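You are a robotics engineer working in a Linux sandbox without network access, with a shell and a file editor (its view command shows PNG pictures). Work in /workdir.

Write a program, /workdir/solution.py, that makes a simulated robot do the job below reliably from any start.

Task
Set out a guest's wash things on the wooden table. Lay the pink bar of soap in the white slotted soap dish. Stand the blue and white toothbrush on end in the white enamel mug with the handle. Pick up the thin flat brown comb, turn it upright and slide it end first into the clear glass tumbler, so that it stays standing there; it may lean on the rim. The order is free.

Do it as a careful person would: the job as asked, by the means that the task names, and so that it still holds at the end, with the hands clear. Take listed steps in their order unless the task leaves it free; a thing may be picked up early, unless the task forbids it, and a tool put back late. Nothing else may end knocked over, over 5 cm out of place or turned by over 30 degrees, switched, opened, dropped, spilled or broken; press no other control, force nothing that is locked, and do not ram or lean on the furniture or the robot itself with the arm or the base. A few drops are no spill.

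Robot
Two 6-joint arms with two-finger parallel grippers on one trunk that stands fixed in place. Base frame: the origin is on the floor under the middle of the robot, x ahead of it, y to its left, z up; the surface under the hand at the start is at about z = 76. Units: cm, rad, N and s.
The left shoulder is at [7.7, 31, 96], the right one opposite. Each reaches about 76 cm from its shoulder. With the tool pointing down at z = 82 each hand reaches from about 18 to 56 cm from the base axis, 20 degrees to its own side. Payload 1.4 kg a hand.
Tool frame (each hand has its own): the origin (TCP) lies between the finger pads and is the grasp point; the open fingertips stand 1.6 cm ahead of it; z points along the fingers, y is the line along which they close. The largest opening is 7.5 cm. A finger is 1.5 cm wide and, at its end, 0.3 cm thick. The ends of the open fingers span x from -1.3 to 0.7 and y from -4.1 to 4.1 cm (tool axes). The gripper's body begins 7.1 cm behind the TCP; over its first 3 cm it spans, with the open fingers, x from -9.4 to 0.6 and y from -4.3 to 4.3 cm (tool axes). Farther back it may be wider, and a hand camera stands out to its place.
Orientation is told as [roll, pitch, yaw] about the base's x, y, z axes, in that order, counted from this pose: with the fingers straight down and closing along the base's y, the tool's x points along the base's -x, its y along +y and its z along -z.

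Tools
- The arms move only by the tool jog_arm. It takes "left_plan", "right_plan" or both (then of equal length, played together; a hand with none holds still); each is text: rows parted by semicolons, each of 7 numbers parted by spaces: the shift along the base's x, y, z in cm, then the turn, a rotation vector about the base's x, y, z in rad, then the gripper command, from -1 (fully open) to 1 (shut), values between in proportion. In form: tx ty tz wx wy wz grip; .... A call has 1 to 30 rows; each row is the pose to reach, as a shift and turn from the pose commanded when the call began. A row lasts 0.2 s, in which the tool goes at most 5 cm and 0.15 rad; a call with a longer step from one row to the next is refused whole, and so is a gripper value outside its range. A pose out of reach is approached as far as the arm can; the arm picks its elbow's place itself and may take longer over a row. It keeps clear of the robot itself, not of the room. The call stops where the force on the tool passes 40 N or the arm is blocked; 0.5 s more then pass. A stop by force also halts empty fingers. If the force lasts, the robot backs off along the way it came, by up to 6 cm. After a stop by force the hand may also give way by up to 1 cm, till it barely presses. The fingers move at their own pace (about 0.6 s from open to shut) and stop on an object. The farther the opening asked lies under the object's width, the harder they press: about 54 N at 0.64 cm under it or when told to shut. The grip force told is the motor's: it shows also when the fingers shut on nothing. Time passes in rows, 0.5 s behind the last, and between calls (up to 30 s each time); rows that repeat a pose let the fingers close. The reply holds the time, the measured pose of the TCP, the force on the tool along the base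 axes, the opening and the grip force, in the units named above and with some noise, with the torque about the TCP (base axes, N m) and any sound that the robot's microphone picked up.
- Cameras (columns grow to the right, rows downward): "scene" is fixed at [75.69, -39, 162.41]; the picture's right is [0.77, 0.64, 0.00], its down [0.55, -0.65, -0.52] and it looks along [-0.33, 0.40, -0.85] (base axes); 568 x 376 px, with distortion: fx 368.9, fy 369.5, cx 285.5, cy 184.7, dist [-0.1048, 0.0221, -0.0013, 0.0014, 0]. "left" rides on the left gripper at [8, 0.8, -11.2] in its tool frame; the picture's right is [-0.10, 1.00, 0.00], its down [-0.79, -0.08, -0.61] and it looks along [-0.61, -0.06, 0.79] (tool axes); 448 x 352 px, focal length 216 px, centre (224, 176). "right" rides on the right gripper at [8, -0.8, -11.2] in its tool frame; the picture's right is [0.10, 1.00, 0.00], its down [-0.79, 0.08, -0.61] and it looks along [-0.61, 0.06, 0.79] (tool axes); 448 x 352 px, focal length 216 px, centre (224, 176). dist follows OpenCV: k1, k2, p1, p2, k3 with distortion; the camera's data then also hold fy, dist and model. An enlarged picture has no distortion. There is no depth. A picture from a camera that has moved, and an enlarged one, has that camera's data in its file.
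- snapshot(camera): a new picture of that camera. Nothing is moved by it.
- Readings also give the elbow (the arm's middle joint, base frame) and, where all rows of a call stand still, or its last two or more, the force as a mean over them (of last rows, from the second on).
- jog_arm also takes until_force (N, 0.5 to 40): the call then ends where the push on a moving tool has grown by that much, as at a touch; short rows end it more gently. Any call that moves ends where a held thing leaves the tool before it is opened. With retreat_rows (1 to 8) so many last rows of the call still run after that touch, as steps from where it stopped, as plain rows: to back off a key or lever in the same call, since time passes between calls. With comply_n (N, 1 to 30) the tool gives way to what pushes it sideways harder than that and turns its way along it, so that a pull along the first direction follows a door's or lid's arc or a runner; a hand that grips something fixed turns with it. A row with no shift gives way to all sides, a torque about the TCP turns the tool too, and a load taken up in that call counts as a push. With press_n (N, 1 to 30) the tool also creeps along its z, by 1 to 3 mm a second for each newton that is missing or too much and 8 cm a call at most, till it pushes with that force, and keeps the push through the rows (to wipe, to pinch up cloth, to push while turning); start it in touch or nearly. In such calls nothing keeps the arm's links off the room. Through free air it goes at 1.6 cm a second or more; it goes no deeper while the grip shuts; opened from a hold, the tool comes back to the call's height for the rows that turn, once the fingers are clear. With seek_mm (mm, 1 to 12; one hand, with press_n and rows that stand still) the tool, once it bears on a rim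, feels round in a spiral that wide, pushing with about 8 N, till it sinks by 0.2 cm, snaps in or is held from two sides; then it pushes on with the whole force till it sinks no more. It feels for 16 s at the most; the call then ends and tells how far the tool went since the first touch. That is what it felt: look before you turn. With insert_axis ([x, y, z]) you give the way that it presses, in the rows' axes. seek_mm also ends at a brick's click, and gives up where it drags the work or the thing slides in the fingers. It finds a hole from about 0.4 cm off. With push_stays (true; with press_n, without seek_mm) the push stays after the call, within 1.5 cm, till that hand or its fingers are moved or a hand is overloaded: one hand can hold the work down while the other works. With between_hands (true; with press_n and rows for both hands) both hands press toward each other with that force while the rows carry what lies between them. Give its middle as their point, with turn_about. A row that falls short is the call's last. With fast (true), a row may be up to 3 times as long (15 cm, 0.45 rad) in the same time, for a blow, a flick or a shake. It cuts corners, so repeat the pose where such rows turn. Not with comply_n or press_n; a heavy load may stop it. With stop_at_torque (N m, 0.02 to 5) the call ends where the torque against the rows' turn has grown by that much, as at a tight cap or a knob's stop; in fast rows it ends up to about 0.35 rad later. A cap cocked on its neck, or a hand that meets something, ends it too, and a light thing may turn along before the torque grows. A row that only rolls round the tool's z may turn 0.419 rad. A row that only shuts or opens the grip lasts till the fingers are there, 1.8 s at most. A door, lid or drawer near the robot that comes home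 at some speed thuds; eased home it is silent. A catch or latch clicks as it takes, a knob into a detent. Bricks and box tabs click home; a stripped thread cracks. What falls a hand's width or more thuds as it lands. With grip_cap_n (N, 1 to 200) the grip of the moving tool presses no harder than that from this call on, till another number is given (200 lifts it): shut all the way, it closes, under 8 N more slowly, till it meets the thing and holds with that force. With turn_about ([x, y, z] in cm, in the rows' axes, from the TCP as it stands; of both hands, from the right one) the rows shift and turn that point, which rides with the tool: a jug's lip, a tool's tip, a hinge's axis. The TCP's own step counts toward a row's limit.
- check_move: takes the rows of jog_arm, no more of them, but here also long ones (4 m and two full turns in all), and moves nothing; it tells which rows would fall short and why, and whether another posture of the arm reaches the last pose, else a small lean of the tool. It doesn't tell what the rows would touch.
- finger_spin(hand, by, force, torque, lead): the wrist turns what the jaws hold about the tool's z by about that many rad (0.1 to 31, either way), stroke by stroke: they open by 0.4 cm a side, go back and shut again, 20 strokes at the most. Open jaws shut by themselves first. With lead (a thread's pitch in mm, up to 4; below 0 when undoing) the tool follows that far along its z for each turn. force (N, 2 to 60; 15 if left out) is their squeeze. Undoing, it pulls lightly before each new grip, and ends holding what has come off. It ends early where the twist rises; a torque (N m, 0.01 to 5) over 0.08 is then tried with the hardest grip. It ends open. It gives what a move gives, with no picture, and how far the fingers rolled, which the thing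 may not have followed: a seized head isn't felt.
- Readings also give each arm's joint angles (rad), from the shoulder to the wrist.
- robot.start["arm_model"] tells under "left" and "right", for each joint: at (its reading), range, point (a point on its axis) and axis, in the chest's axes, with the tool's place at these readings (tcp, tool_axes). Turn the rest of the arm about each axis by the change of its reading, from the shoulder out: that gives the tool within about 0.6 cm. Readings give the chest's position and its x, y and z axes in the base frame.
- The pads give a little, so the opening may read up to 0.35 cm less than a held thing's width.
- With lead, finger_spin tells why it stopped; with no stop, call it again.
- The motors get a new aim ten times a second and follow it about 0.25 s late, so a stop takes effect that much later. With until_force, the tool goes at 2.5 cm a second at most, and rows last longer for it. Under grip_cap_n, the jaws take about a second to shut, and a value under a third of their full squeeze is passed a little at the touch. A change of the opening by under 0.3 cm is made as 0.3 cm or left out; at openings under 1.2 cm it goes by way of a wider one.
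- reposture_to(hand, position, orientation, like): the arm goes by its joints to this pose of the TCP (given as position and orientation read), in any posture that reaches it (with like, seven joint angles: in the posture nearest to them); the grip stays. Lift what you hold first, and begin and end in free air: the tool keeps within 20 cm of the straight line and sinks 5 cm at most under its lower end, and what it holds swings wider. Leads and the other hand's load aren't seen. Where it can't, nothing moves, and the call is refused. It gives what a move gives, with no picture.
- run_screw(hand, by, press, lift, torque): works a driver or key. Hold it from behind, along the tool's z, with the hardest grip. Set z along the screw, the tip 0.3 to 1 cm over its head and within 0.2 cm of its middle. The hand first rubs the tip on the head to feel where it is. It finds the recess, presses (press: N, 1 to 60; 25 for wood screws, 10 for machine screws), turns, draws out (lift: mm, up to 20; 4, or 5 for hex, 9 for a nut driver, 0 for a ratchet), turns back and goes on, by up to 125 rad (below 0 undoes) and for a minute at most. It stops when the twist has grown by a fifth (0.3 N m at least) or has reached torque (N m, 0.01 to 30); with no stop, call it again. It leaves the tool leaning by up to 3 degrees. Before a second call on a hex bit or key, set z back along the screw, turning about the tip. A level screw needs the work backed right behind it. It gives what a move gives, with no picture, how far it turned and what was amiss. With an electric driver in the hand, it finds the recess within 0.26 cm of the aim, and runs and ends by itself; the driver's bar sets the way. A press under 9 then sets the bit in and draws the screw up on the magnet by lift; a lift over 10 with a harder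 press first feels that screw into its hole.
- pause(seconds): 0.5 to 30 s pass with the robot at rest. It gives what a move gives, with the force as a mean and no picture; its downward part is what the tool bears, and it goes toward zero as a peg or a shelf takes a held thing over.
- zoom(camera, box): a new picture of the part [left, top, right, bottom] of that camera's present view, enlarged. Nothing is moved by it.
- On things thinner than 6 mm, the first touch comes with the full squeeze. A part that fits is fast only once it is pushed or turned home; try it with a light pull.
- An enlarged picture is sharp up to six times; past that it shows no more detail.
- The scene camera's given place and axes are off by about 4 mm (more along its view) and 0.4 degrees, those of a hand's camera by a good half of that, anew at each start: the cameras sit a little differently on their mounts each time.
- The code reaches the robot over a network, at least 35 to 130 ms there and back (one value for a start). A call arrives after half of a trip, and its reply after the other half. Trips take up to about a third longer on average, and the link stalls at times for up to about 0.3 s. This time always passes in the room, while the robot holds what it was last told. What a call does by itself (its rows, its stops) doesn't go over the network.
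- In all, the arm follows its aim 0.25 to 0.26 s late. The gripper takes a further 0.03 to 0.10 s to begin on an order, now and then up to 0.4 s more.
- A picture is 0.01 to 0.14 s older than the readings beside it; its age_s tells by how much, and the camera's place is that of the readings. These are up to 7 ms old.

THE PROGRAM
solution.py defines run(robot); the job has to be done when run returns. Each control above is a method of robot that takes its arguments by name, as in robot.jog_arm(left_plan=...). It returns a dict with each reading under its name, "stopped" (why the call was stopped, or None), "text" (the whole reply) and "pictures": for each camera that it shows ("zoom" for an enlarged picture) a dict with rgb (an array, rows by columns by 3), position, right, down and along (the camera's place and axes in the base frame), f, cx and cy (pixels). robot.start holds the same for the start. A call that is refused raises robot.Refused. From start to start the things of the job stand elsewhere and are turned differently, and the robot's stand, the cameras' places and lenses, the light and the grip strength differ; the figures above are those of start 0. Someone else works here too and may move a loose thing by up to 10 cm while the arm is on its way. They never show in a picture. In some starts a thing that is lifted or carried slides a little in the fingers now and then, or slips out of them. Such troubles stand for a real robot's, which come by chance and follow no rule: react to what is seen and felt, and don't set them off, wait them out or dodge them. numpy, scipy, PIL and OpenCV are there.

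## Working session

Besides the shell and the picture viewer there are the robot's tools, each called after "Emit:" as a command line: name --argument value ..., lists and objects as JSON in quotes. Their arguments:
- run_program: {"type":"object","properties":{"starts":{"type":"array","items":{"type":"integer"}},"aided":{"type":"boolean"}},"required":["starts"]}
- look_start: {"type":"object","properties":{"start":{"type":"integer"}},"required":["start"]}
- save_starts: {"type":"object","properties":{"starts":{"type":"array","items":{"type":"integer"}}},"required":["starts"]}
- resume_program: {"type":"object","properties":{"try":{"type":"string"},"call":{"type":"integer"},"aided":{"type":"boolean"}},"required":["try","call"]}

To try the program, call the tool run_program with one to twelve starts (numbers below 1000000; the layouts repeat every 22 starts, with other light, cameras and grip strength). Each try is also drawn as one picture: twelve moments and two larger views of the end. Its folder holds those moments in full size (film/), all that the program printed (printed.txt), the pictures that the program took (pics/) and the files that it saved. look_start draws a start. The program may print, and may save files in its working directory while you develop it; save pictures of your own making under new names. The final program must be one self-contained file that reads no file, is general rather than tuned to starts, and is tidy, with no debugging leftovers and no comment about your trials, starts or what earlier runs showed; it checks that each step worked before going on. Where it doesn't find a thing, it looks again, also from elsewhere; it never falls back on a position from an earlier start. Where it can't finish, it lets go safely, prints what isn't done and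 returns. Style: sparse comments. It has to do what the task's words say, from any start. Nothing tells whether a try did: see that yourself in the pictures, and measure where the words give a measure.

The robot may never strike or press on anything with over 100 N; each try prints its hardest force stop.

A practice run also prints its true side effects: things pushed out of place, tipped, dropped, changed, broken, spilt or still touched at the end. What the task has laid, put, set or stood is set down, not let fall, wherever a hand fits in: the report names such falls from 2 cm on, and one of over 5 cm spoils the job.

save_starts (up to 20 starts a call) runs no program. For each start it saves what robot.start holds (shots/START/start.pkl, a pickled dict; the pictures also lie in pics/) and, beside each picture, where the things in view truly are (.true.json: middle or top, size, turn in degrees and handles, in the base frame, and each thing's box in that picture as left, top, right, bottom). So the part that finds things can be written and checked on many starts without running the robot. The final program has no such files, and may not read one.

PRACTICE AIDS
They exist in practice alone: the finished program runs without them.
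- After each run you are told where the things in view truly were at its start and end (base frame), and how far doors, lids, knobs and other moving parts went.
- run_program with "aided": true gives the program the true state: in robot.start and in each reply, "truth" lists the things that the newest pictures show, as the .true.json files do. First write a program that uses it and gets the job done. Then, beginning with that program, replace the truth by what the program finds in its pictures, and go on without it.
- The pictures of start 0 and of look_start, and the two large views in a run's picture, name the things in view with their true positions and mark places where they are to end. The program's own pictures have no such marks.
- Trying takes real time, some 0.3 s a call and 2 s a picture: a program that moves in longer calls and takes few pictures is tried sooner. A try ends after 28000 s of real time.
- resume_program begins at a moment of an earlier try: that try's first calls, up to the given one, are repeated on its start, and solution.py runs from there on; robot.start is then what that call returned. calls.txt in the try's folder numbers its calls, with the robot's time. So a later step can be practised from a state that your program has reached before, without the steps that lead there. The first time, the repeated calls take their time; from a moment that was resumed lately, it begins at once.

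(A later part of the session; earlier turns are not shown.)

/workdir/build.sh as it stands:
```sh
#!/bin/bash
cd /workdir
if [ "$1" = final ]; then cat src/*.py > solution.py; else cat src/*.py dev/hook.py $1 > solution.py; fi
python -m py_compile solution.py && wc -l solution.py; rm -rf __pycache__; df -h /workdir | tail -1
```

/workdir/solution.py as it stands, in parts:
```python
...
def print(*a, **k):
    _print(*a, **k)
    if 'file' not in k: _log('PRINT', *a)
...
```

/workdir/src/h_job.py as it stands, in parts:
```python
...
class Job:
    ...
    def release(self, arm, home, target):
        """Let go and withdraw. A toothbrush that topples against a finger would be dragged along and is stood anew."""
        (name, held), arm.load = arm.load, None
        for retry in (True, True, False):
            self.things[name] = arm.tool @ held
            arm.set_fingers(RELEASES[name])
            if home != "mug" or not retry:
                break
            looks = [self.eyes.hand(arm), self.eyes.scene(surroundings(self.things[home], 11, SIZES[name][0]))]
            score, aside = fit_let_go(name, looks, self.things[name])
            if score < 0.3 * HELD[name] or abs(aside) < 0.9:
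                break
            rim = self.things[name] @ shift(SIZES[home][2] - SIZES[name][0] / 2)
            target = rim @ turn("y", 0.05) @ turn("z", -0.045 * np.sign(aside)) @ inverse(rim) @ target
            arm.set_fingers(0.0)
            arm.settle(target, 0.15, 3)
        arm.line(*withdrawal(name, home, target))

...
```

View /workdir/dev/m.png

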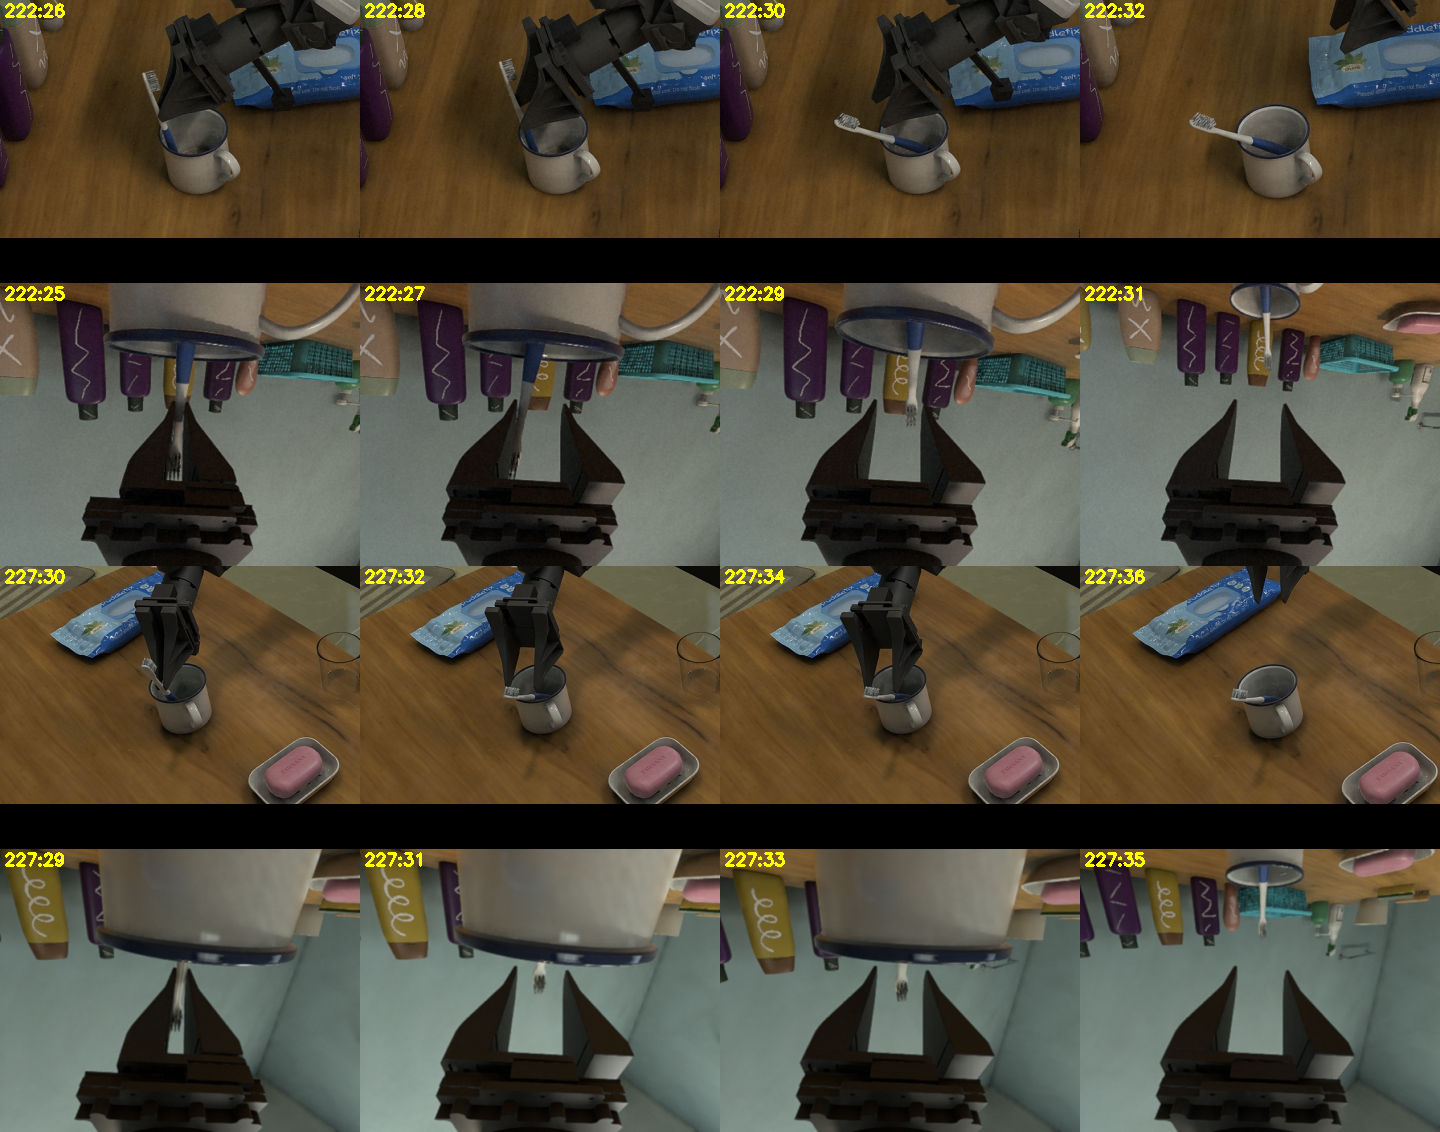

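```bash
cd /workdir && sed -i 's/if score < 0.3 \* HELD\[name\] or abs(aside)/if score < 0.5 * HELD[name] or abs(aside)/' src/h_job.py && ./build.sh final && diff -r dev/src_bak6 src; awk 'length>120' solution.py | wc -l; grep -n "open(\|pickle\|truth\|_log\|imwrite\|#" solution.py; python -m pyflakes solution.py 2>&1 | head -3; md5sum solution.py
```

```text
1785 solution.py
/dev/vda        252G  9.1G   73G  12% /
diff -r dev/src_bak6/c_find.py src/c_find.py
39a40,41
>         elif name == "ruddy":
>             value = ramp(hue, 0.55, 0.4) * ramp(hue, -0.1, 0.1) * ramp(warmth, 0.12, 0.25)
diff -r dev/src_bak6/d_fit.py src/d_fit.py
30a31
> COMB_OUTLINE = *outline(17.5, 3.9, 0.4), 0.0
130c131
<     more = [Contour("brown", 0.9, *outline(17.5, 3.9, 0.4), 0.0)] if name == "comb" else []
---
>     more = [Contour("brown", 0.9, *COMB_OUTLINE)] if name == "comb" else []
166c167,168
<     return fit(name, looks, floor @ upright, floor, spread, seeds, TABLE + 9.0 * (name == "comb"))
---
>     above, more = (TABLE + 9.0, [Contour("ruddy", 2.0, *COMB_OUTLINE)]) if name == "comb" else (TABLE, [])
>     return fit(name, looks, floor @ upright, floor, spread, seeds, above, more)
diff -r dev/src_bak6/h_job.py src/h_job.py
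8c8
< SURE = {"soap": 0.42, "toothbrush": 0.3, "comb": 0.3}
---
> SURE = {"soap": 0.42, "toothbrush": 0.3, "comb": 0.25}
0
67:# ---------------------------------------------------------------- geometry
121:# ---------------------------------------------------------------- kinematics
182:# ---------------------------------------------------------------- pictures
291:# ---------------------------------------------------------------- camera pose from the wood grain
427:# ---------------------------------------------------------------- finding things
483:            darker = 2 * ramp(blur(r + g, 5), 0.45, 0.75) - 1  # a rim is lighter than a black ground
621:# ---------------------------------------------------------------- poses of things off the table
623:# A contour runs through points in the thing's plane, lies `radius` outside them and shows in the cue.
790:# ---------------------------------------------------------------- obstacles
896:# ---------------------------------------------------------------- moving the arms
908:        self.shunned = []  # tool poses at which something went wrong
909:        self.load = None  # name and pose in the tool frame of the thing that is held
1071:# ---------------------------------------------------------------- choosing grips and ways to set down
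1085:# The thing is taken in the pose `frame`, with the tool at `grip` in that frame, and set down at `rest`.
1281:# ---------------------------------------------------------------- looking
1375:# ---------------------------------------------------------------- the job
python3.13: No module named pyflakes
637fd8cc91e4e795c5549ab2c115df88  solution.py
```

Emit:
run_program --starts '[233,234,235,236,237,238,239,240,241,242,243,244]'

```text
start 233: the program ran to its end; ended at 207 s after 137 calls; force stops 0; side effects: none; picture: runs/036_start233/film.png
truly, at the start (base frame, cm): bar of soap middle [43.4, 16.7, 77.5], turned 162.0 degrees; soap dish top [58.0, 17.9, 77.0], turned 76.0 degrees; toothbrush middle [31.1, -13.4, 76.8], turned -15.0 degrees; mug top [61.7, -11.1, 76.4], turned -35.0 degrees; comb middle [27.2, 19.4, 76.2], turned 157.0 degrees; tumbler top [35.2, 1.4, 77.2], turned 71.0 degrees; tumbler middle [35.2, 1.4, 80.6], turned 71.0 degrees; soap dish middle [58.0, 17.9, 77.2], turned 76.0 degrees; sponge middle [50.0, 47.0, 77.6]; enamel mug middle [62.9, -12.0, 80.0], turned -35.0 degrees; wipes pack flap middle [37.7, -45.3, 79.7], turned to -0.0 degrees (shut 0.0, open 176.0); plastic basket middle [78.4, 18.3, 80.0], turned -92.0 degrees; nail brush middle [48.0, 59.0, 77.7], turned -15.0 degrees; wipes pack middle [37.7, -45.4, 77.8], turned -170.0 degrees; wet wipe middle [37.8, -45.8, 78.3], its own corners [[45.8, -39.2, 78.3], [28.0, -42.2, 78.3], [28.7, -45.9, 78.4], [46.4, -42.9, 78.4]], 66% lying open
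truly, at the end (base frame, cm): bar of soap middle [57.8, 17.9, 78.4], turned 76.0 degrees; soap dish top [57.9, 17.9, 77.0], turned 76.0 degrees; toothbrush middle [64.6, -9.9, 85.9], turned 17.0 degrees; mug top [61.8, -11.1, 76.4], turned -36.0 degrees; comb middle [34.4, -1.4, 85.8], turned 75.0 degrees; tumbler top [35.2, 1.4, 77.2], turned 71.0 degrees; wipes pack flap middle [37.7, -45.3, 79.7], turned to -0.0 degrees (shut 0.0, open 176.0); wet wipe middle [37.8, -45.8, 78.3], its own corners [[45.8, -39.2, 78.3], [28.0, -42.2, 78.3], [28.7, -45.9, 78.4], [46.4, -42.9, 78.4]], 66% lying open; wipes pack middle [37.7, -45.4, 77.8], turned -170.0 degrees; nail brush middle [48.0, 59.0, 77.7], turned -15.0 degrees
truly, parts that move: wipes pack flap turns from 0 (shut) to 176 (open) degrees: -0 at the start, -0 to -0 on the way, -0 at the end; shampoo bottle lid turns from 0 (shut) to 150 (open) degrees: -0 at the start, -0 to -0 on the way, -0 at the end
Trouble: the soap is not where it was.
The soap is in the dish.
The toothbrush is in the mug.
The comb is in the tumbler.

start 234: the program ran to its end; ended at 220 s after 137 calls; force stops 0; side effects: none; picture: runs/036_start234/film.png
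truly, at the start (base frame, cm): bar of soap middle [51.4, 21.3, 77.5], turned -60.0 degrees; soap dish top [62.7, 1.5, 77.0], turned -49.0 degrees; toothbrush middle [39.7, -25.1, 76.8], turned -101.0 degrees; mug top [59.4, -18.8, 76.4], turned 113.0 degrees; comb middle [27.9, 12.8, 76.2], turned 136.0 degrees; tumbler top [25.4, -9.2, 77.2], turned -106.0 degrees; tumbler middle [25.4, -9.2, 80.6], turned -106.0 degrees; nail brush middle [53.0, 49.0, 77.7], turned -15.0 degrees; sponge middle [55.0, 37.0, 77.6]; enamel mug middle [58.8, -17.4, 80.0], turned 113.0 degrees; soap dish middle [62.7, 1.5, 77.2], turned -49.0 degrees; waste tub middle [68.0, 55.0, 81.3], turned -90.0 degrees
truly, at the end (base frame, cm): bar of soap middle [62.8, 1.9, 78.4], turned -48.0 degrees; soap dish top [62.7, 1.5, 77.0], turned -49.0 degrees; toothbrush middle [62.3, -17.3, 85.9], turned 27.0 degrees; mug top [59.6, -18.7, 76.4], turned 113.0 degrees; comb middle [25.3, -6.8, 84.6], turned -89.0 degrees; tumbler top [25.4, -9.2, 77.2], turned -106.0 degrees; wipes pack flap middle [42.7, -55.3, 79.7], turned to -0.0 degrees (shut 0.0, open 176.0); wet wipe middle [42.8, -55.8, 78.3], its own corners [[50.8, -49.2, 78.3], [33.0, -52.2, 78.3], [33.7, -55.9, 78.4], [51.4, -52.9, 78.4]], 66% lying open; wipes pack middle [42.7, -55.4, 77.8], turned -170.0 degrees
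truly, parts that move: wipes pack flap turns from 0 (shut) to 176 (open) degrees: -0 at the start, -0 to -0 on the way, -0 at the end; shampoo bottle lid turns from 0 (shut) to 150 (open) degrees: -0 at the start, -0 to -0 on the way, -0 at the end
Trouble: the toothbrush is not where it was.
The soap is in the dish.
The toothbrush is in the mug.
The comb is in the tumbler.

start 235: the program ran to its end; ended at 312 s after 196 calls; force stops 0; side effects: none; picture: runs/036_start235/film.png
truly, at the start (base frame, cm): bar of soap middle [46.4, 22.0, 77.5], turned -90.0 degrees; soap dish top [67.3, 5.5, 77.0], turned 104.0 degrees; toothbrush middle [44.2, -20.8, 76.8], turned 100.0 degrees; comb middle [38.2, 14.1, 76.2], turned -79.0 degrees; tumbler middle [39.7, -4.9, 80.6], turned 3.0 degrees; enamel mug middle [60.6, -13.7, 80.0], turned -116.0 degrees
truly, at the end (base frame, cm): bar of soap middle [67.9, 5.5, 78.4], turned -70.0 degrees; soap dish top [67.2, 5.5, 77.0], turned 104.0 degrees; toothbrush middle [65.1, -11.4, 83.6], turned 22.0 degrees; mug top [62.2, -11.9, 76.4], turned -119.0 degrees; comb middle [41.3, -7.4, 85.8], turned 122.0 degrees
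truly, parts that move: wipes pack flap turns from 0 (shut) to 176 (open) degrees: -0 at the start, -0 to -0 on the way, -0 at the end; shampoo bottle lid turns from 0 (shut) to 150 (open) degrees: -0 at the start, -0 to -0 on the way, -0 at the end
Trouble: the right arm was stopped: stopped in row 8 (right hand): the held thing left the tool; the commanded pose is now the measured one.
The soap is in the dish.
The toothbrush is in the mug.
The comb is in the tumbler.

start 236: the program ran to its end; ended at 261 s after 164 calls; force stops 0; side effects: none; picture: runs/036_start236/film.png
truly, at the start (base frame, cm): bar of soap middle [31.4, 17.0, 77.5], turned -90.0 degrees; soap dish top [53.6, 1.7, 77.0], turned -41.0 degrees; toothbrush middle [22.7, -28.0, 76.8], turned -126.0 degrees; mug top [52.4, -18.1, 76.4], turned 160.0 degrees; comb middle [22.2, 7.7, 76.2], turned 94.0 degrees; enamel mug middle [51.0, -17.6, 80.0], turned 160.0 degrees; tumbler middle [23.2, -12.1, 80.6], turned -72.0 degrees; soap dish middle [53.6, 1.7, 77.2], turned -41.0 degrees; wipes pack flap middle [37.7, -55.3, 79.7], turned to -0.0 degrees (shut 0.0, open 176.0); wipes pack middle [37.7, -55.4, 77.8], turned -170.0 degrees; wet wipe middle [37.8, -55.8, 78.3], its own corners [[45.8, -49.2, 78.3], [28.0, -52.2, 78.3], [28.7, -55.9, 78.4], [46.4, -52.9, 78.4]], 66% lying open; bottle cap middle [80.1, -16.2, 92.4], turned -87.0 degrees; shampoo bottle lid middle [80.3, -26.6, 91.5], turned to -0.0 degrees (shut 0.0, open 150.0); wide lotion bottle middle [80.1, -16.2, 84.2], turned -87.0 degrees; sponge middle [50.0, 37.0, 77.6]
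truly, at the end (base frame, cm): bar of soap middle [53.4, 1.7, 78.4], turned -41.0 degrees; soap dish top [53.6, 1.7, 77.0], turned -41.0 degrees; toothbrush middle [52.8, -15.5, 83.7], turned 77.0 degrees; mug top [52.4, -18.1, 76.4], turned 160.0 degrees; comb middle [23.4, -14.5, 84.6], turned 95.0 degrees; wipes pack flap middle [37.7, -55.3, 79.7], turned to -0.0 degrees (shut 0.0, open 176.0); wet wipe middle [37.8, -55.8, 78.3], its own corners [[45.8, -49.2, 78.3], [28.0, -52.2, 78.3], [28.7, -55.9, 78.4], [46.4, -52.9, 78.4]], 66% lying open; wipes pack middle [37.7, -55.4, 77.8], turned -170.0 degrees
truly, parts that move: wipes pack flap turns from 0 (shut) to 176 (open) degrees: -0 at the start, -0 to -0 on the way, -0 at the end; shampoo bottle lid turns from 0 (shut) to 150 (open) degrees: -0 at the start, -0 to -0 on the way, -0 at the end
Trouble: the toothbrush is not where it was.
The soap is in the dish.
The toothbrush is in the mug.
The comb is in the tumbler.

start 237: the program ran to its end; ended at 387 s after 230 calls; force stops 0; side effects: none; picture: runs/036_start237/film.png
truly, at the start (base frame, cm): bar of soap middle [51.4, 15.6, 77.5], turned -15.0 degrees; soap dish top [68.5, 7.4, 77.0], turned -33.0 degrees; toothbrush middle [32.9, -17.0, 76.8], turned 172.0 degrees; comb middle [33.2, 16.2, 76.2], turned 72.0 degrees; tumbler middle [38.9, -8.5, 80.6], turned 83.0 degrees; enamel mug middle [51.9, -5.8, 80.0], turned 105.0 degrees; nail brush middle [58.0, 54.0, 77.7], turned -15.0 degrees; sponge middle [60.0, 42.0, 77.6]
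truly, at the end (base frame, cm): bar of soap middle [68.0, 7.4, 78.4], turned -33.0 degrees; soap dish top [68.5, 7.4, 77.0], turned -33.0 degrees; toothbrush middle [54.6, -9.4, 85.9], turned -40.0 degrees; comb middle [39.3, -11.4, 85.8], turned -82.0 degrees
truly, parts that move: wipes pack flap turns from 0 (shut) to 176 (open) degrees: -0 at the start, -0 to -0 on the way, -0 at the end; shampoo bottle lid turns from 0 (shut) to 150 (open) degrees: -0 at the start, -0 to -0 on the way, -0 at the end
Trouble: the toothbrush is not where it was.
Trouble: the left arm was stopped: stopped in row 8 (left hand): the held thing left the tool; the commanded pose is now the measured one.
Trouble: the left arm was stopped: stopped in row 8 (left hand): the held thing left the tool; the commanded pose is now the measured one.
Trouble: the left arm was stopped: stopped in row 5 (left hand): the held thing left the tool; the commanded pose is now the measured one.
The soap is in the dish.
The toothbrush is in the mug.
The comb is in the tumbler.

start 238: the program ran to its end; ended at 234 s after 150 calls; force stops 0; side effects: none; picture: runs/036_start238/film.png
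truly, at the start (base frame, cm): bar of soap middle [56.2, 21.9, 77.5], turned 105.0 degrees; soap dish top [61.4, 0.5, 77.0], turned 87.0 degrees; toothbrush middle [50.5, -31.0, 76.8], turned 53.0 degrees; mug top [66.4, -14.0, 76.4], turned -138.0 degrees; comb middle [40.8, 11.6, 76.2], turned 22.0 degrees; tumbler top [50.2, -7.2, 77.2], turned -89.0 degrees; tumbler middle [50.2, -7.2, 80.6], turned -89.0 degrees; nail brush middle [53.0, 54.0, 77.7], turned -15.0 degrees; sponge middle [55.0, 42.0, 77.6]; enamel mug middle [65.3, -15.0, 80.0], turned -138.0 degrees; soap dish middle [61.4, 0.5, 77.2], turned 87.0 degrees; wipes pack flap middle [42.7, -50.3, 79.7], turned to -0.0 degrees (shut 0.0, open 176.0); wipes pack middle [42.7, -50.4, 77.8], turned -170.0 degrees
truly, at the end (base frame, cm): bar of soap middle [61.4, 1.5, 78.4], turned 92.0 degrees; soap dish top [61.3, 0.5, 77.0], turned 88.0 degrees; toothbrush middle [68.9, -11.6, 85.9], turned 52.0 degrees; comb middle [51.8, -9.0, 84.6], turned -48.0 degrees; wipes pack flap middle [42.7, -50.3, 79.7], turned to -0.0 degrees (shut 0.0, open 176.0); wet wipe middle [42.8, -50.8, 78.3], its own corners [[50.8, -44.2, 78.3], [33.0, -47.2, 78.3], [33.7, -50.9, 78.4], [51.4, -47.9, 78.4]], 66% lying open; wipes pack middle [42.7, -50.4, 77.8], turned -170.0 degrees
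truly, parts that move: wipes pack flap turns from 0 (shut) to 176 (open) degrees: -0 at the start, -0 to -0 on the way, -0 at the end; shampoo bottle lid turns from 0 (shut) to 150 (open) degrees: -0 at the start, -0 to -0 on the way, -0 at the end; soap pump slides from 0 (shut) to 13 (open) mm: -0 at the start, -0 to -0 on the way, -0 at the end
Trouble: the soap is not where it was.
The soap is in the dish.
The toothbrush is in the mug.
The comb is in the tumbler.

start 239: the program ran to its end; ended at 242 s after 148 calls; force stops 0; side effects: none; picture: runs/036_start239/film.png
truly, at the start (base frame, cm): bar of soap middle [57.3, 23.2, 77.5], turned -148.0 degrees; soap dish top [51.2, -11.6, 77.0], turned -90.0 degrees; toothbrush middle [39.4, -30.5, 76.8], turned -135.0 degrees; mug top [64.7, -15.3, 76.4], turned -60.0 degrees; comb middle [34.8, 18.1, 76.2], turned 61.0 degrees; tumbler top [28.8, -13.4, 77.2], turned -54.0 degrees; tumbler middle [28.8, -13.4, 80.6], turned -54.0 degrees; soap dish middle [51.2, -11.6, 77.2], turned -90.0 degrees; nail brush middle [53.0, 54.0, 77.7], turned -15.0 degrees; sponge middle [55.0, 42.0, 77.6]; enamel mug middle [65.4, -16.6, 80.0], turned -60.0 degrees; wipes pack flap middle [42.7, -50.3, 79.7], turned to -0.0 degrees (shut 0.0, open 176.0); wipes pack middle [42.7, -50.4, 77.8], turned -170.0 degrees; wet wipe middle [42.8, -50.8, 78.3], its own corners [[50.8, -44.2, 78.3], [33.0, -47.2, 78.3], [33.7, -50.9, 78.4], [51.4, -47.9, 78.4]], 66% lying open
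truly, at the end (base frame, cm): bar of soap middle [50.8, -11.6, 78.4], turned 88.0 degrees; soap dish top [51.1, -11.6, 77.0], turned -90.0 degrees; toothbrush middle [64.3, -11.9, 83.8], turned 109.0 degrees; comb middle [29.7, -15.7, 84.6], turned 111.0 degrees; wipes pack flap middle [42.7, -50.3, 79.7], turned to -0.0 degrees (shut 0.0, open 176.0); wet wipe middle [42.8, -50.8, 78.3], its own corners [[50.8, -44.2, 78.3], [33.0, -47.2, 78.3], [33.7, -50.9, 78.4], [51.4, -47.9, 78.4]], 66% lying open; wipes pack middle [42.7, -50.4, 77.8], turned -170.0 degrees
truly, parts that move: wipes pack flap turns from 0 (shut) to 176 (open) degrees: -0 at the start, -0 to -0 on the way, -0 at the end; shampoo bottle lid turns from 0 (shut) to 150 (open) degrees: -0 at the start, -0 to -0 on the way, -0 at the end; soap pump slides from 0 (shut) to 13 (open) mm: -0 at the start, -0 to -0 on the way, -0 at the end
Trouble: the right arm does not reach there.
The soap is in the dish.
The toothbrush is in the mug.
The comb is in the tumbler.

start 240: the program ran to its end; ended at 216 s after 137 calls; force stops 0; side effects: none; picture: runs/036_start240/film.png
truly, at the start (base frame, cm): bar of soap middle [53.4, 15.1, 77.5], turned -103.0 degrees; soap dish top [58.2, 1.0, 77.0], turned 12.0 degrees; toothbrush middle [25.3, -20.4, 76.8], turned 38.0 degrees; comb middle [40.6, -10.4, 76.2], turned 68.0 degrees; sponge middle [50.0, 42.0, 77.6]; nail brush middle [48.0, 54.0, 77.7], turned -15.0 degrees; tumbler middle [51.7, -12.2, 80.6], turned -99.0 degrees; enamel mug middle [53.3, -31.6, 80.0], turned -155.0 degrees; wipes pack flap middle [37.7, -50.3, 79.7], turned to -0.0 degrees (shut 0.0, open 176.0); wipes pack middle [37.7, -50.3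, 77.8], turned -170.0 degrees; wet wipe middle [37.8, -50.8, 78.3], its own corners [[45.8, -44.2, 78.3], [28.0, -47.2, 78.3], [28.7, -50.9, 78.4], [46.4, -47.9, 78.4]], 66% lying open; soap dish middle [58.2, 1.0, 77.2], turned 12.0 degrees
truly, at the end (base frame, cm): bar of soap middle [57.8, 1.3, 78.4], turned 13.0 degrees; soap dish top [58.1, 1.1, 77.0], turned 12.0 degrees; toothbrush middle [57.3, -32.9, 83.8], turned -49.0 degrees; mug top [55.3, -31.2, 76.4], turned -159.0 degrees; comb middle [53.9, -14.1, 85.9], turned -40.0 degrees; wipes pack flap middle [37.7, -50.3, 79.7], turned to -0.0 degrees (shut 0.0, open 176.0); wet wipe middle [37.8, -50.8, 78.3], its own corners [[45.8, -44.2, 78.3], [28.0, -47.2, 78.3], [28.7, -50.9, 78.4], [46.4, -47.9, 78.4]], 66% lying open; wipes pack middle [37.7, -50.3, 77.8], turned -170.0 degrees
truly, parts that move: wipes pack flap turns from 0 (shut) to 176 (open) degrees: -0 at the start, -0 to -0 on the way, -0 at the end; shampoo bottle lid turns from 0 (shut) to 150 (open) degrees: -0 at the start, -0 to -0 on the way, -0 at the end; body wash bottle lid turns from 0 (shut) to 150 (open) degrees: -0 at the start, -0 to -0 on the way, -0 at the end
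The soap is in the dish.
The toothbrush is in the mug.
The comb is in the tumbler.

start 241: the program ran to its end; ended at 204 s after 129 calls; force stops 0; side effects: none; picture: runs/036_start241/film.png
truly, at the start (base frame, cm): bar of soap middle [40.1, 28.9, 77.5], turned -148.0 degrees; soap dish top [55.5, 9.8, 77.0], turned -94.0 degrees; toothbrush middle [39.6, -28.0, 76.8], turned 58.0 degrees; mug top [56.2, -8.5, 76.4], turned -164.0 degrees; comb middle [32.4, 16.3, 76.2], turned -162.0 degrees; tumbler top [30.9, -1.4, 77.2], turned 43.0 degrees; tumbler middle [30.9, -1.4, 80.6], turned 43.0 degrees; soap dish middle [55.5, 9.8, 77.2], turned -94.0 degrees; enamel mug middle [54.8, -8.9, 80.0], turned -164.0 degrees; sponge middle [50.0, 42.0, 77.6]; wipes pack flap middle [37.7, -50.3, 79.7], turned to -0.0 degrees (shut 0.0, open 176.0); nail brush middle [48.0, 54.0, 77.7], turned -15.0 degrees; wipes pack middle [37.7, -50.4, 77.8], turned -170.0 degrees; wet wipe middle [37.8, -50.8, 78.3], its own corners [[45.8, -44.2, 78.3], [28.0, -47.2, 78.3], [28.7, -50.9, 78.4], [46.4, -47.9, 78.4]], 66% lying open
truly, at the end (base frame, cm): bar of soap middle [55.7, 9.7, 78.4], turned -91.0 degrees; toothbrush middle [58.6, -6.5, 85.9], turned 45.0 degrees; comb middle [30.7, -3.8, 84.6], turned 85.0 degrees; wipes pack flap middle [37.7, -50.3, 79.7], turned to -0.0 degrees (shut 0.0, open 176.0); wet wipe middle [37.8, -50.8, 78.3], its own corners [[45.8, -44.2, 78.3], [28.0, -47.2, 78.3], [28.7, -50.9, 78.4], [46.4, -47.9, 78.4]], 66% lying open; wipes pack middle [37.7, -50.4, 77.8], turned -170.0 degrees; nail brush middle [48.0, 54.0, 77.7], turned -15.0 degrees
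truly, parts that move: wipes pack flap turns from 0 (shut) to 176 (open) degrees: -0 at the start, -0 to -0 on the way, -0 at the end; shampoo bottle lid turns from 0 (shut) to 150 (open) degrees: -0 at the start, -0 to -0 on the way, -0 at the end
The soap is in the dish.
The toothbrush is in the mug.
The comb is in the tumbler.

start 242: the program ran to its end; ended at 210 s after 124 calls; force stops 0; side effects: none; picture: runs/036_start242/film.png
truly, at the start (base frame, cm): bar of soap middle [58.4, 22.8, 77.5], turned -79.0 degrees; soap dish top [61.2, 0.7, 77.0], turned -6.0 degrees; toothbrush middle [39.5, -26.6, 76.8], turned -84.0 degrees; mug top [58.5, -27.4, 76.4], turned -179.0 degrees; comb middle [34.1, 13.7, 76.2], turned 7.0 degrees; tumbler top [35.6, -2.4, 77.2], turned -108.0 degrees; tumbler middle [35.6, -2.4, 80.6], turned -108.0 degrees; nail brush middle [53.0, 54.0, 77.7], turned -15.0 degrees; enamel mug middle [57.0, -27.4, 80.0], turned -179.0 degrees; sponge middle [55.0, 42.0, 77.6]; soap dish middle [61.2, 0.7, 77.2], turned -6.0 degrees; wipes pack flap middle [42.7, -50.3, 79.7], turned to -0.0 degrees (shut 0.0, open 176.0); wipes pack middle [42.7, -50.4, 77.8], turned -170.0 degrees; wet wipe middle [42.8, -50.8, 78.3], its own corners [[50.8, -44.2, 78.3], [33.0, -47.2, 78.3], [33.7, -50.9, 78.4], [51.4, -47.9, 78.4]], 66% lying open
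truly, at the end (base frame, cm): bar of soap middle [61.1, 0.7, 78.4], turned -5.0 degrees; soap dish top [61.2, 0.7, 77.0], turned -6.0 degrees; toothbrush middle [61.6, -28.3, 85.9], turned -19.0 degrees; mug top [58.6, -27.4, 76.4], turned -179.0 degrees; comb middle [35.9, -5.3, 85.8], turned -85.0 degrees; tumbler top [35.6, -2.4, 77.2], turned -108.0 degrees; wipes pack flap middle [42.7, -50.3, 79.7], turned to -0.0 degrees (shut 0.0, open 176.0); wet wipe middle [42.8, -50.8, 78.3], its own corners [[50.8, -44.2, 78.3], [33.0, -47.2, 78.3], [33.7, -50.9, 78.4], [51.4, -47.9, 78.4]], 66% lying open; wipes pack middle [42.7, -50.4, 77.8], turned -170.0 degrees
truly, parts that move: wipes pack flap turns from 0 (shut) to 176 (open) degrees: -0 at the start, -0 to -0 on the way, -0 at the end; shampoo bottle lid turns from 0 (shut) to 150 (open) degrees: -0 at the start, -0 to -0 on the way, -0 at the end
The soap is in the dish.
The toothbrush is in the mug.
The comb is in the tumbler.

start 243: the program ran to its end; ended at 204 s after 129 calls; force stops 0; side effects: none; picture: runs/036_start243/film.png
truly, at the start (base frame, cm): bar of soap middle [33.2, 22.0, 77.5], turned -90.0 degrees; soap dish top [56.4, 9.8, 77.0], turned 5.0 degrees; toothbrush middle [23.0, -34.3, 76.8], turned -90.0 degrees; mug top [54.5, -7.4, 76.4], turned 34.0 degrees; comb middle [32.4, 11.3, 76.2], turned 12.0 degrees; tumbler top [32.2, -15.5, 77.2], turned -116.0 degrees; tumbler middle [32.2, -15.5, 80.6], turned -116.0 degrees; enamel mug middle [55.7, -6.6, 80.0], turned 34.0 degrees; soap dish middle [56.4, 9.8, 77.2], turned 5.0 degrees; wipes pack flap middle [42.7, -50.3, 79.7], turned to -0.0 degrees (shut 0.0, open 176.0); wipes pack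 middle [42.7, -50.4, 77.8], turned -170.0 degrees; wet wipe middle [42.8, -50.8, 78.3], its own corners [[50.8, -44.2, 78.3], [33.0, -47.2, 78.3], [33.7, -50.9, 78.4], [51.4, -47.9, 78.4]], 66% lying open
truly, at the end (base frame, cm): bar of soap middle [56.3, 9.8, 78.4], turned 5.0 degrees; soap dish top [56.4, 9.8, 77.0], turned 5.0 degrees; toothbrush middle [57.0, -5.0, 85.9], turned 32.0 degrees; mug top [54.7, -7.2, 76.4], turned 34.0 degrees; comb middle [32.2, -17.9, 84.7], turned -90.0 degrees; wipes pack flap middle [42.7, -50.3, 79.7], turned to -0.0 degrees (shut 0.0, open 176.0); wet wipe middle [42.8, -50.8, 78.3], its own corners [[50.8, -44.2, 78.3], [33.0, -47.2, 78.3], [33.7, -50.9, 78.4], [51.4, -47.9, 78.4]], 66% lying open; wipes pack middle [42.7, -50.4, 77.8], turned -170.0 degrees
truly, parts that move: wipes pack flap turns from 0 (shut) to 176 (open) degrees: -0 at the start, -0 to -0 on the way, -0 at the end; shampoo bottle lid turns from 0 (shut) to 150 (open) degrees: -0 at the start, -0 to -0 on the way, -0 at the end
The soap is in the dish.
The toothbrush is in the mug.
The comb is in the tumbler.

start 244: the program ran to its end; ended at 203 s after 120 calls; force stops 0; side effects: none; picture: runs/036_start244/film.png
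truly, at the start (base frame, cm): bar of soap middle [43.4, 6.9, 77.5], turned -95.0 degrees; soap dish top [54.7, -1.6, 77.0], turned 116.0 degrees; toothbrush middle [27.0, -37.2, 76.8], turned -53.0 degrees; comb middle [32.7, -4.2, 76.2], turned 107.0 degrees; tumbler middle [28.3, -19.3, 80.6], turned -98.0 degrees; enamel mug middle [52.2, -35.9, 80.0], turned 142.0 degrees; sponge middle [50.0, 37.0, 77.6]; nail brush middle [48.0, 49.0, 77.7], turned -15.0 degrees; wipes pack flap middle [37.7, -55.3, 79.7], turned to -0.0 degrees (shut 0.0, open 176.0); wet wipe middle [37.8, -55.8, 78.3], its own corners [[45.8, -49.2, 78.3], [28.0, -52.2, 78.3], [28.7, -55.9, 78.4], [46.4, -52.9, 78.4]], 66% lying open; wipes pack middle [37.7, -55.4, 77.8], turned -170.0 degrees; waste tub middle [63.0, 55.0, 81.3], turned -90.0 degrees; soap dish middle [54.7, -1.6, 77.2], turned 116.0 degrees
truly, at the end (base frame, cm): bar of soap middle [54.7, -1.4, 78.4], turned -64.0 degrees; soap dish top [54.7, -1.6, 77.0], turned 116.0 degrees; toothbrush middle [56.0, -36.2, 83.7], turned 10.0 degrees; comb middle [31.2, -18.7, 85.7], turned 13.0 degrees; wipes pack flap middle [37.7, -55.3, 79.7], turned to -0.0 degrees (shut 0.0, open 176.0); wet wipe middle [37.8, -55.8, 78.3], its own corners [[45.8, -49.2, 78.3], [28.0, -52.2, 78.3], [28.7, -55.9, 78.4], [46.4, -52.9, 78.4]], 66% lying open; wipes pack middle [37.7, -55.4, 77.8], turned -170.0 degrees; tumbler middle [28.3, -19.3, 80.6], turned -98.0 degrees
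truly, parts that move: wipes pack flap turns from 0 (shut) to 176 (open) degrees: -0 at the start, -0 to -0 on the way, -0 at the end; shampoo bottle lid turns from 0 (shut) to 150 (open) degrees: -0 at the start, -0 to -0 on the way, -0 at the end; body wash bottle lid turns from 0 (shut) to 150 (open) degrees: -0 at the start, -0 to -0 on the way, -0 at the end
The soap is in the dish.
The toothbrush is in the mug.
The comb is in the tumbler.
```

```bash
cd /workdir && ls runs/036_start237 runs/036_start237/film | head -30 && python - <<'EOF'
import glob,cv2,numpy as np
t=[]
for r in sorted(glob.glob('runs/036_*')):
    f=sorted(glob.glob(r+'/film/*'))
    f=[x for x in f if 'end' not in x.split('/')[-1]] or f
    im=cv2.imread(f[-1]); h,w=im.shape[:2]
    im=cv2.resize(im,(480,318),interpolation=cv2.INTER_AREA)
    cv2.putText(im,r[-3:],(4,20),0,0.7,(0,255,255),2); t.append(im)
print(f[-1],h,w)
cv2.imwrite('dev/m.png',np.vstack([np.hstack(t[i:i+3]) for i in range(0,12,3)]))
EOF
for s in 235 237 239; do echo == $s; grep -n -i "left the tool\|stopped" runs/036_start$s/calls.txt | cut -c1-160 | head; done; head -3 runs/036_start237/calls.txt | cut -c1-200; md5sum solution.py
```

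```text
runs/036_start237:
calls.txt
film
film.png
pics
printed.txt
solution.py

runs/036_start237/film:
00_0s.png
01_18s.png
02_37s.png
03_66s.png
04_92s.png
05_114s.png
06_143s.png
07_174s.png
08_218s.png
09_278s.png
10_326s.png
11_387s.png
runs/036_start244/film/11_203s.png 400 640
== 235
== 237
== 239
1 0.1 s snapshot
2 3.4 s jog_arm
3 7.4 s jog_arm
637fd8cc91e4e795c5549ab2c115df88  solution.py
```

View /workdir/dev/m.png

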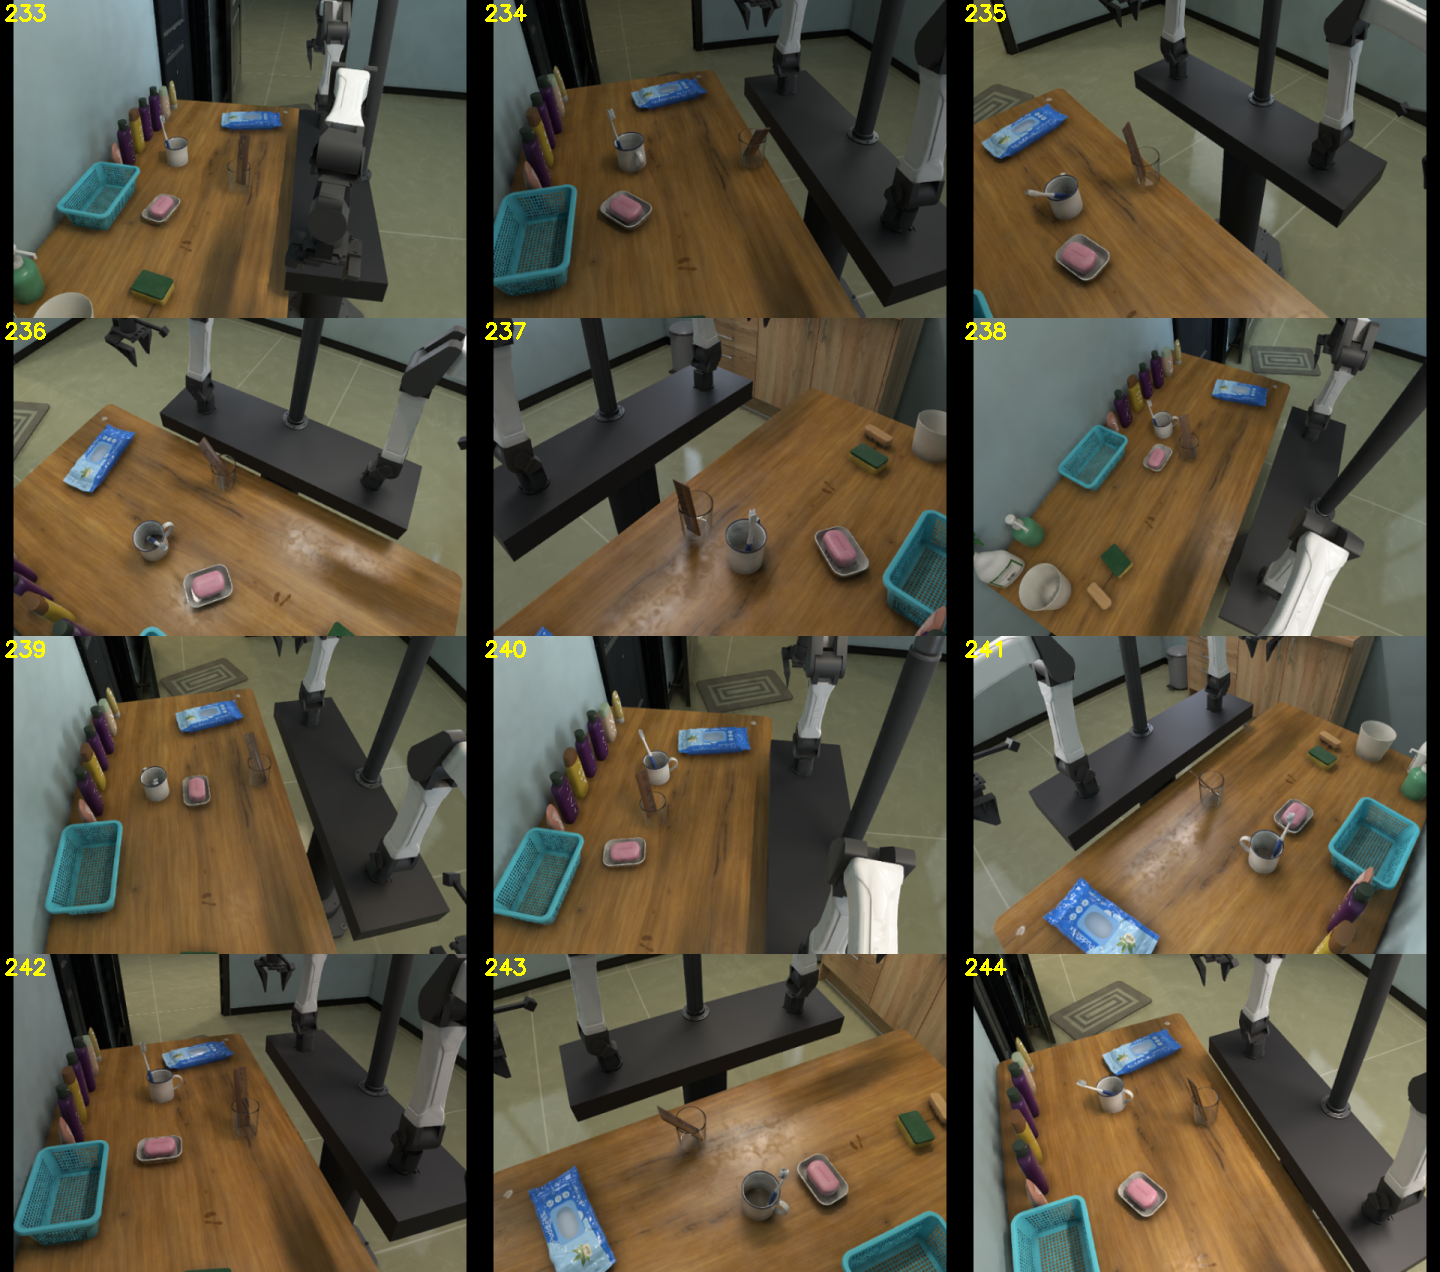

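View /workdir/runs/036_start237/film.png

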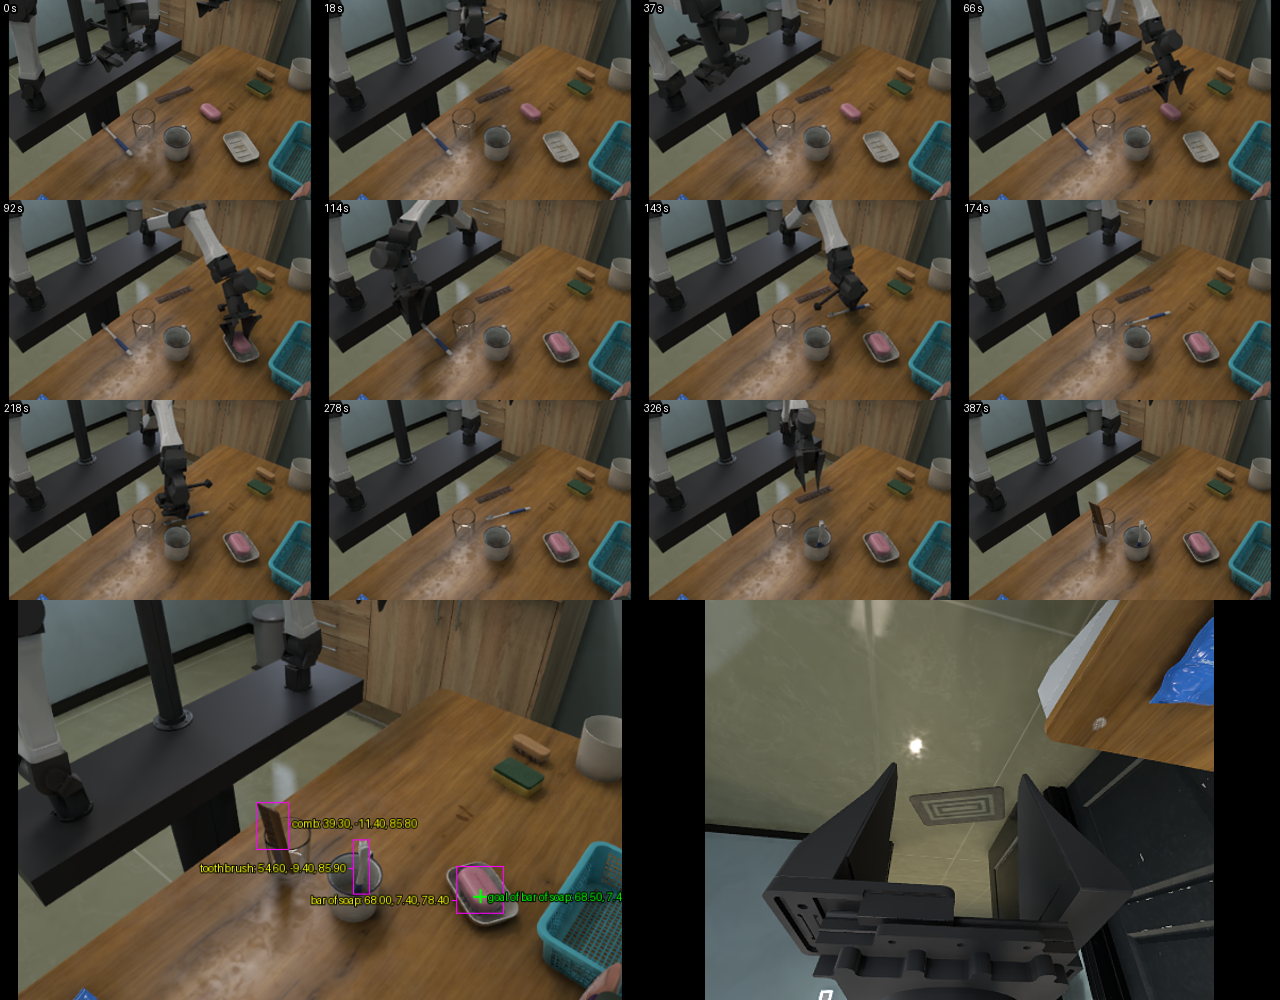

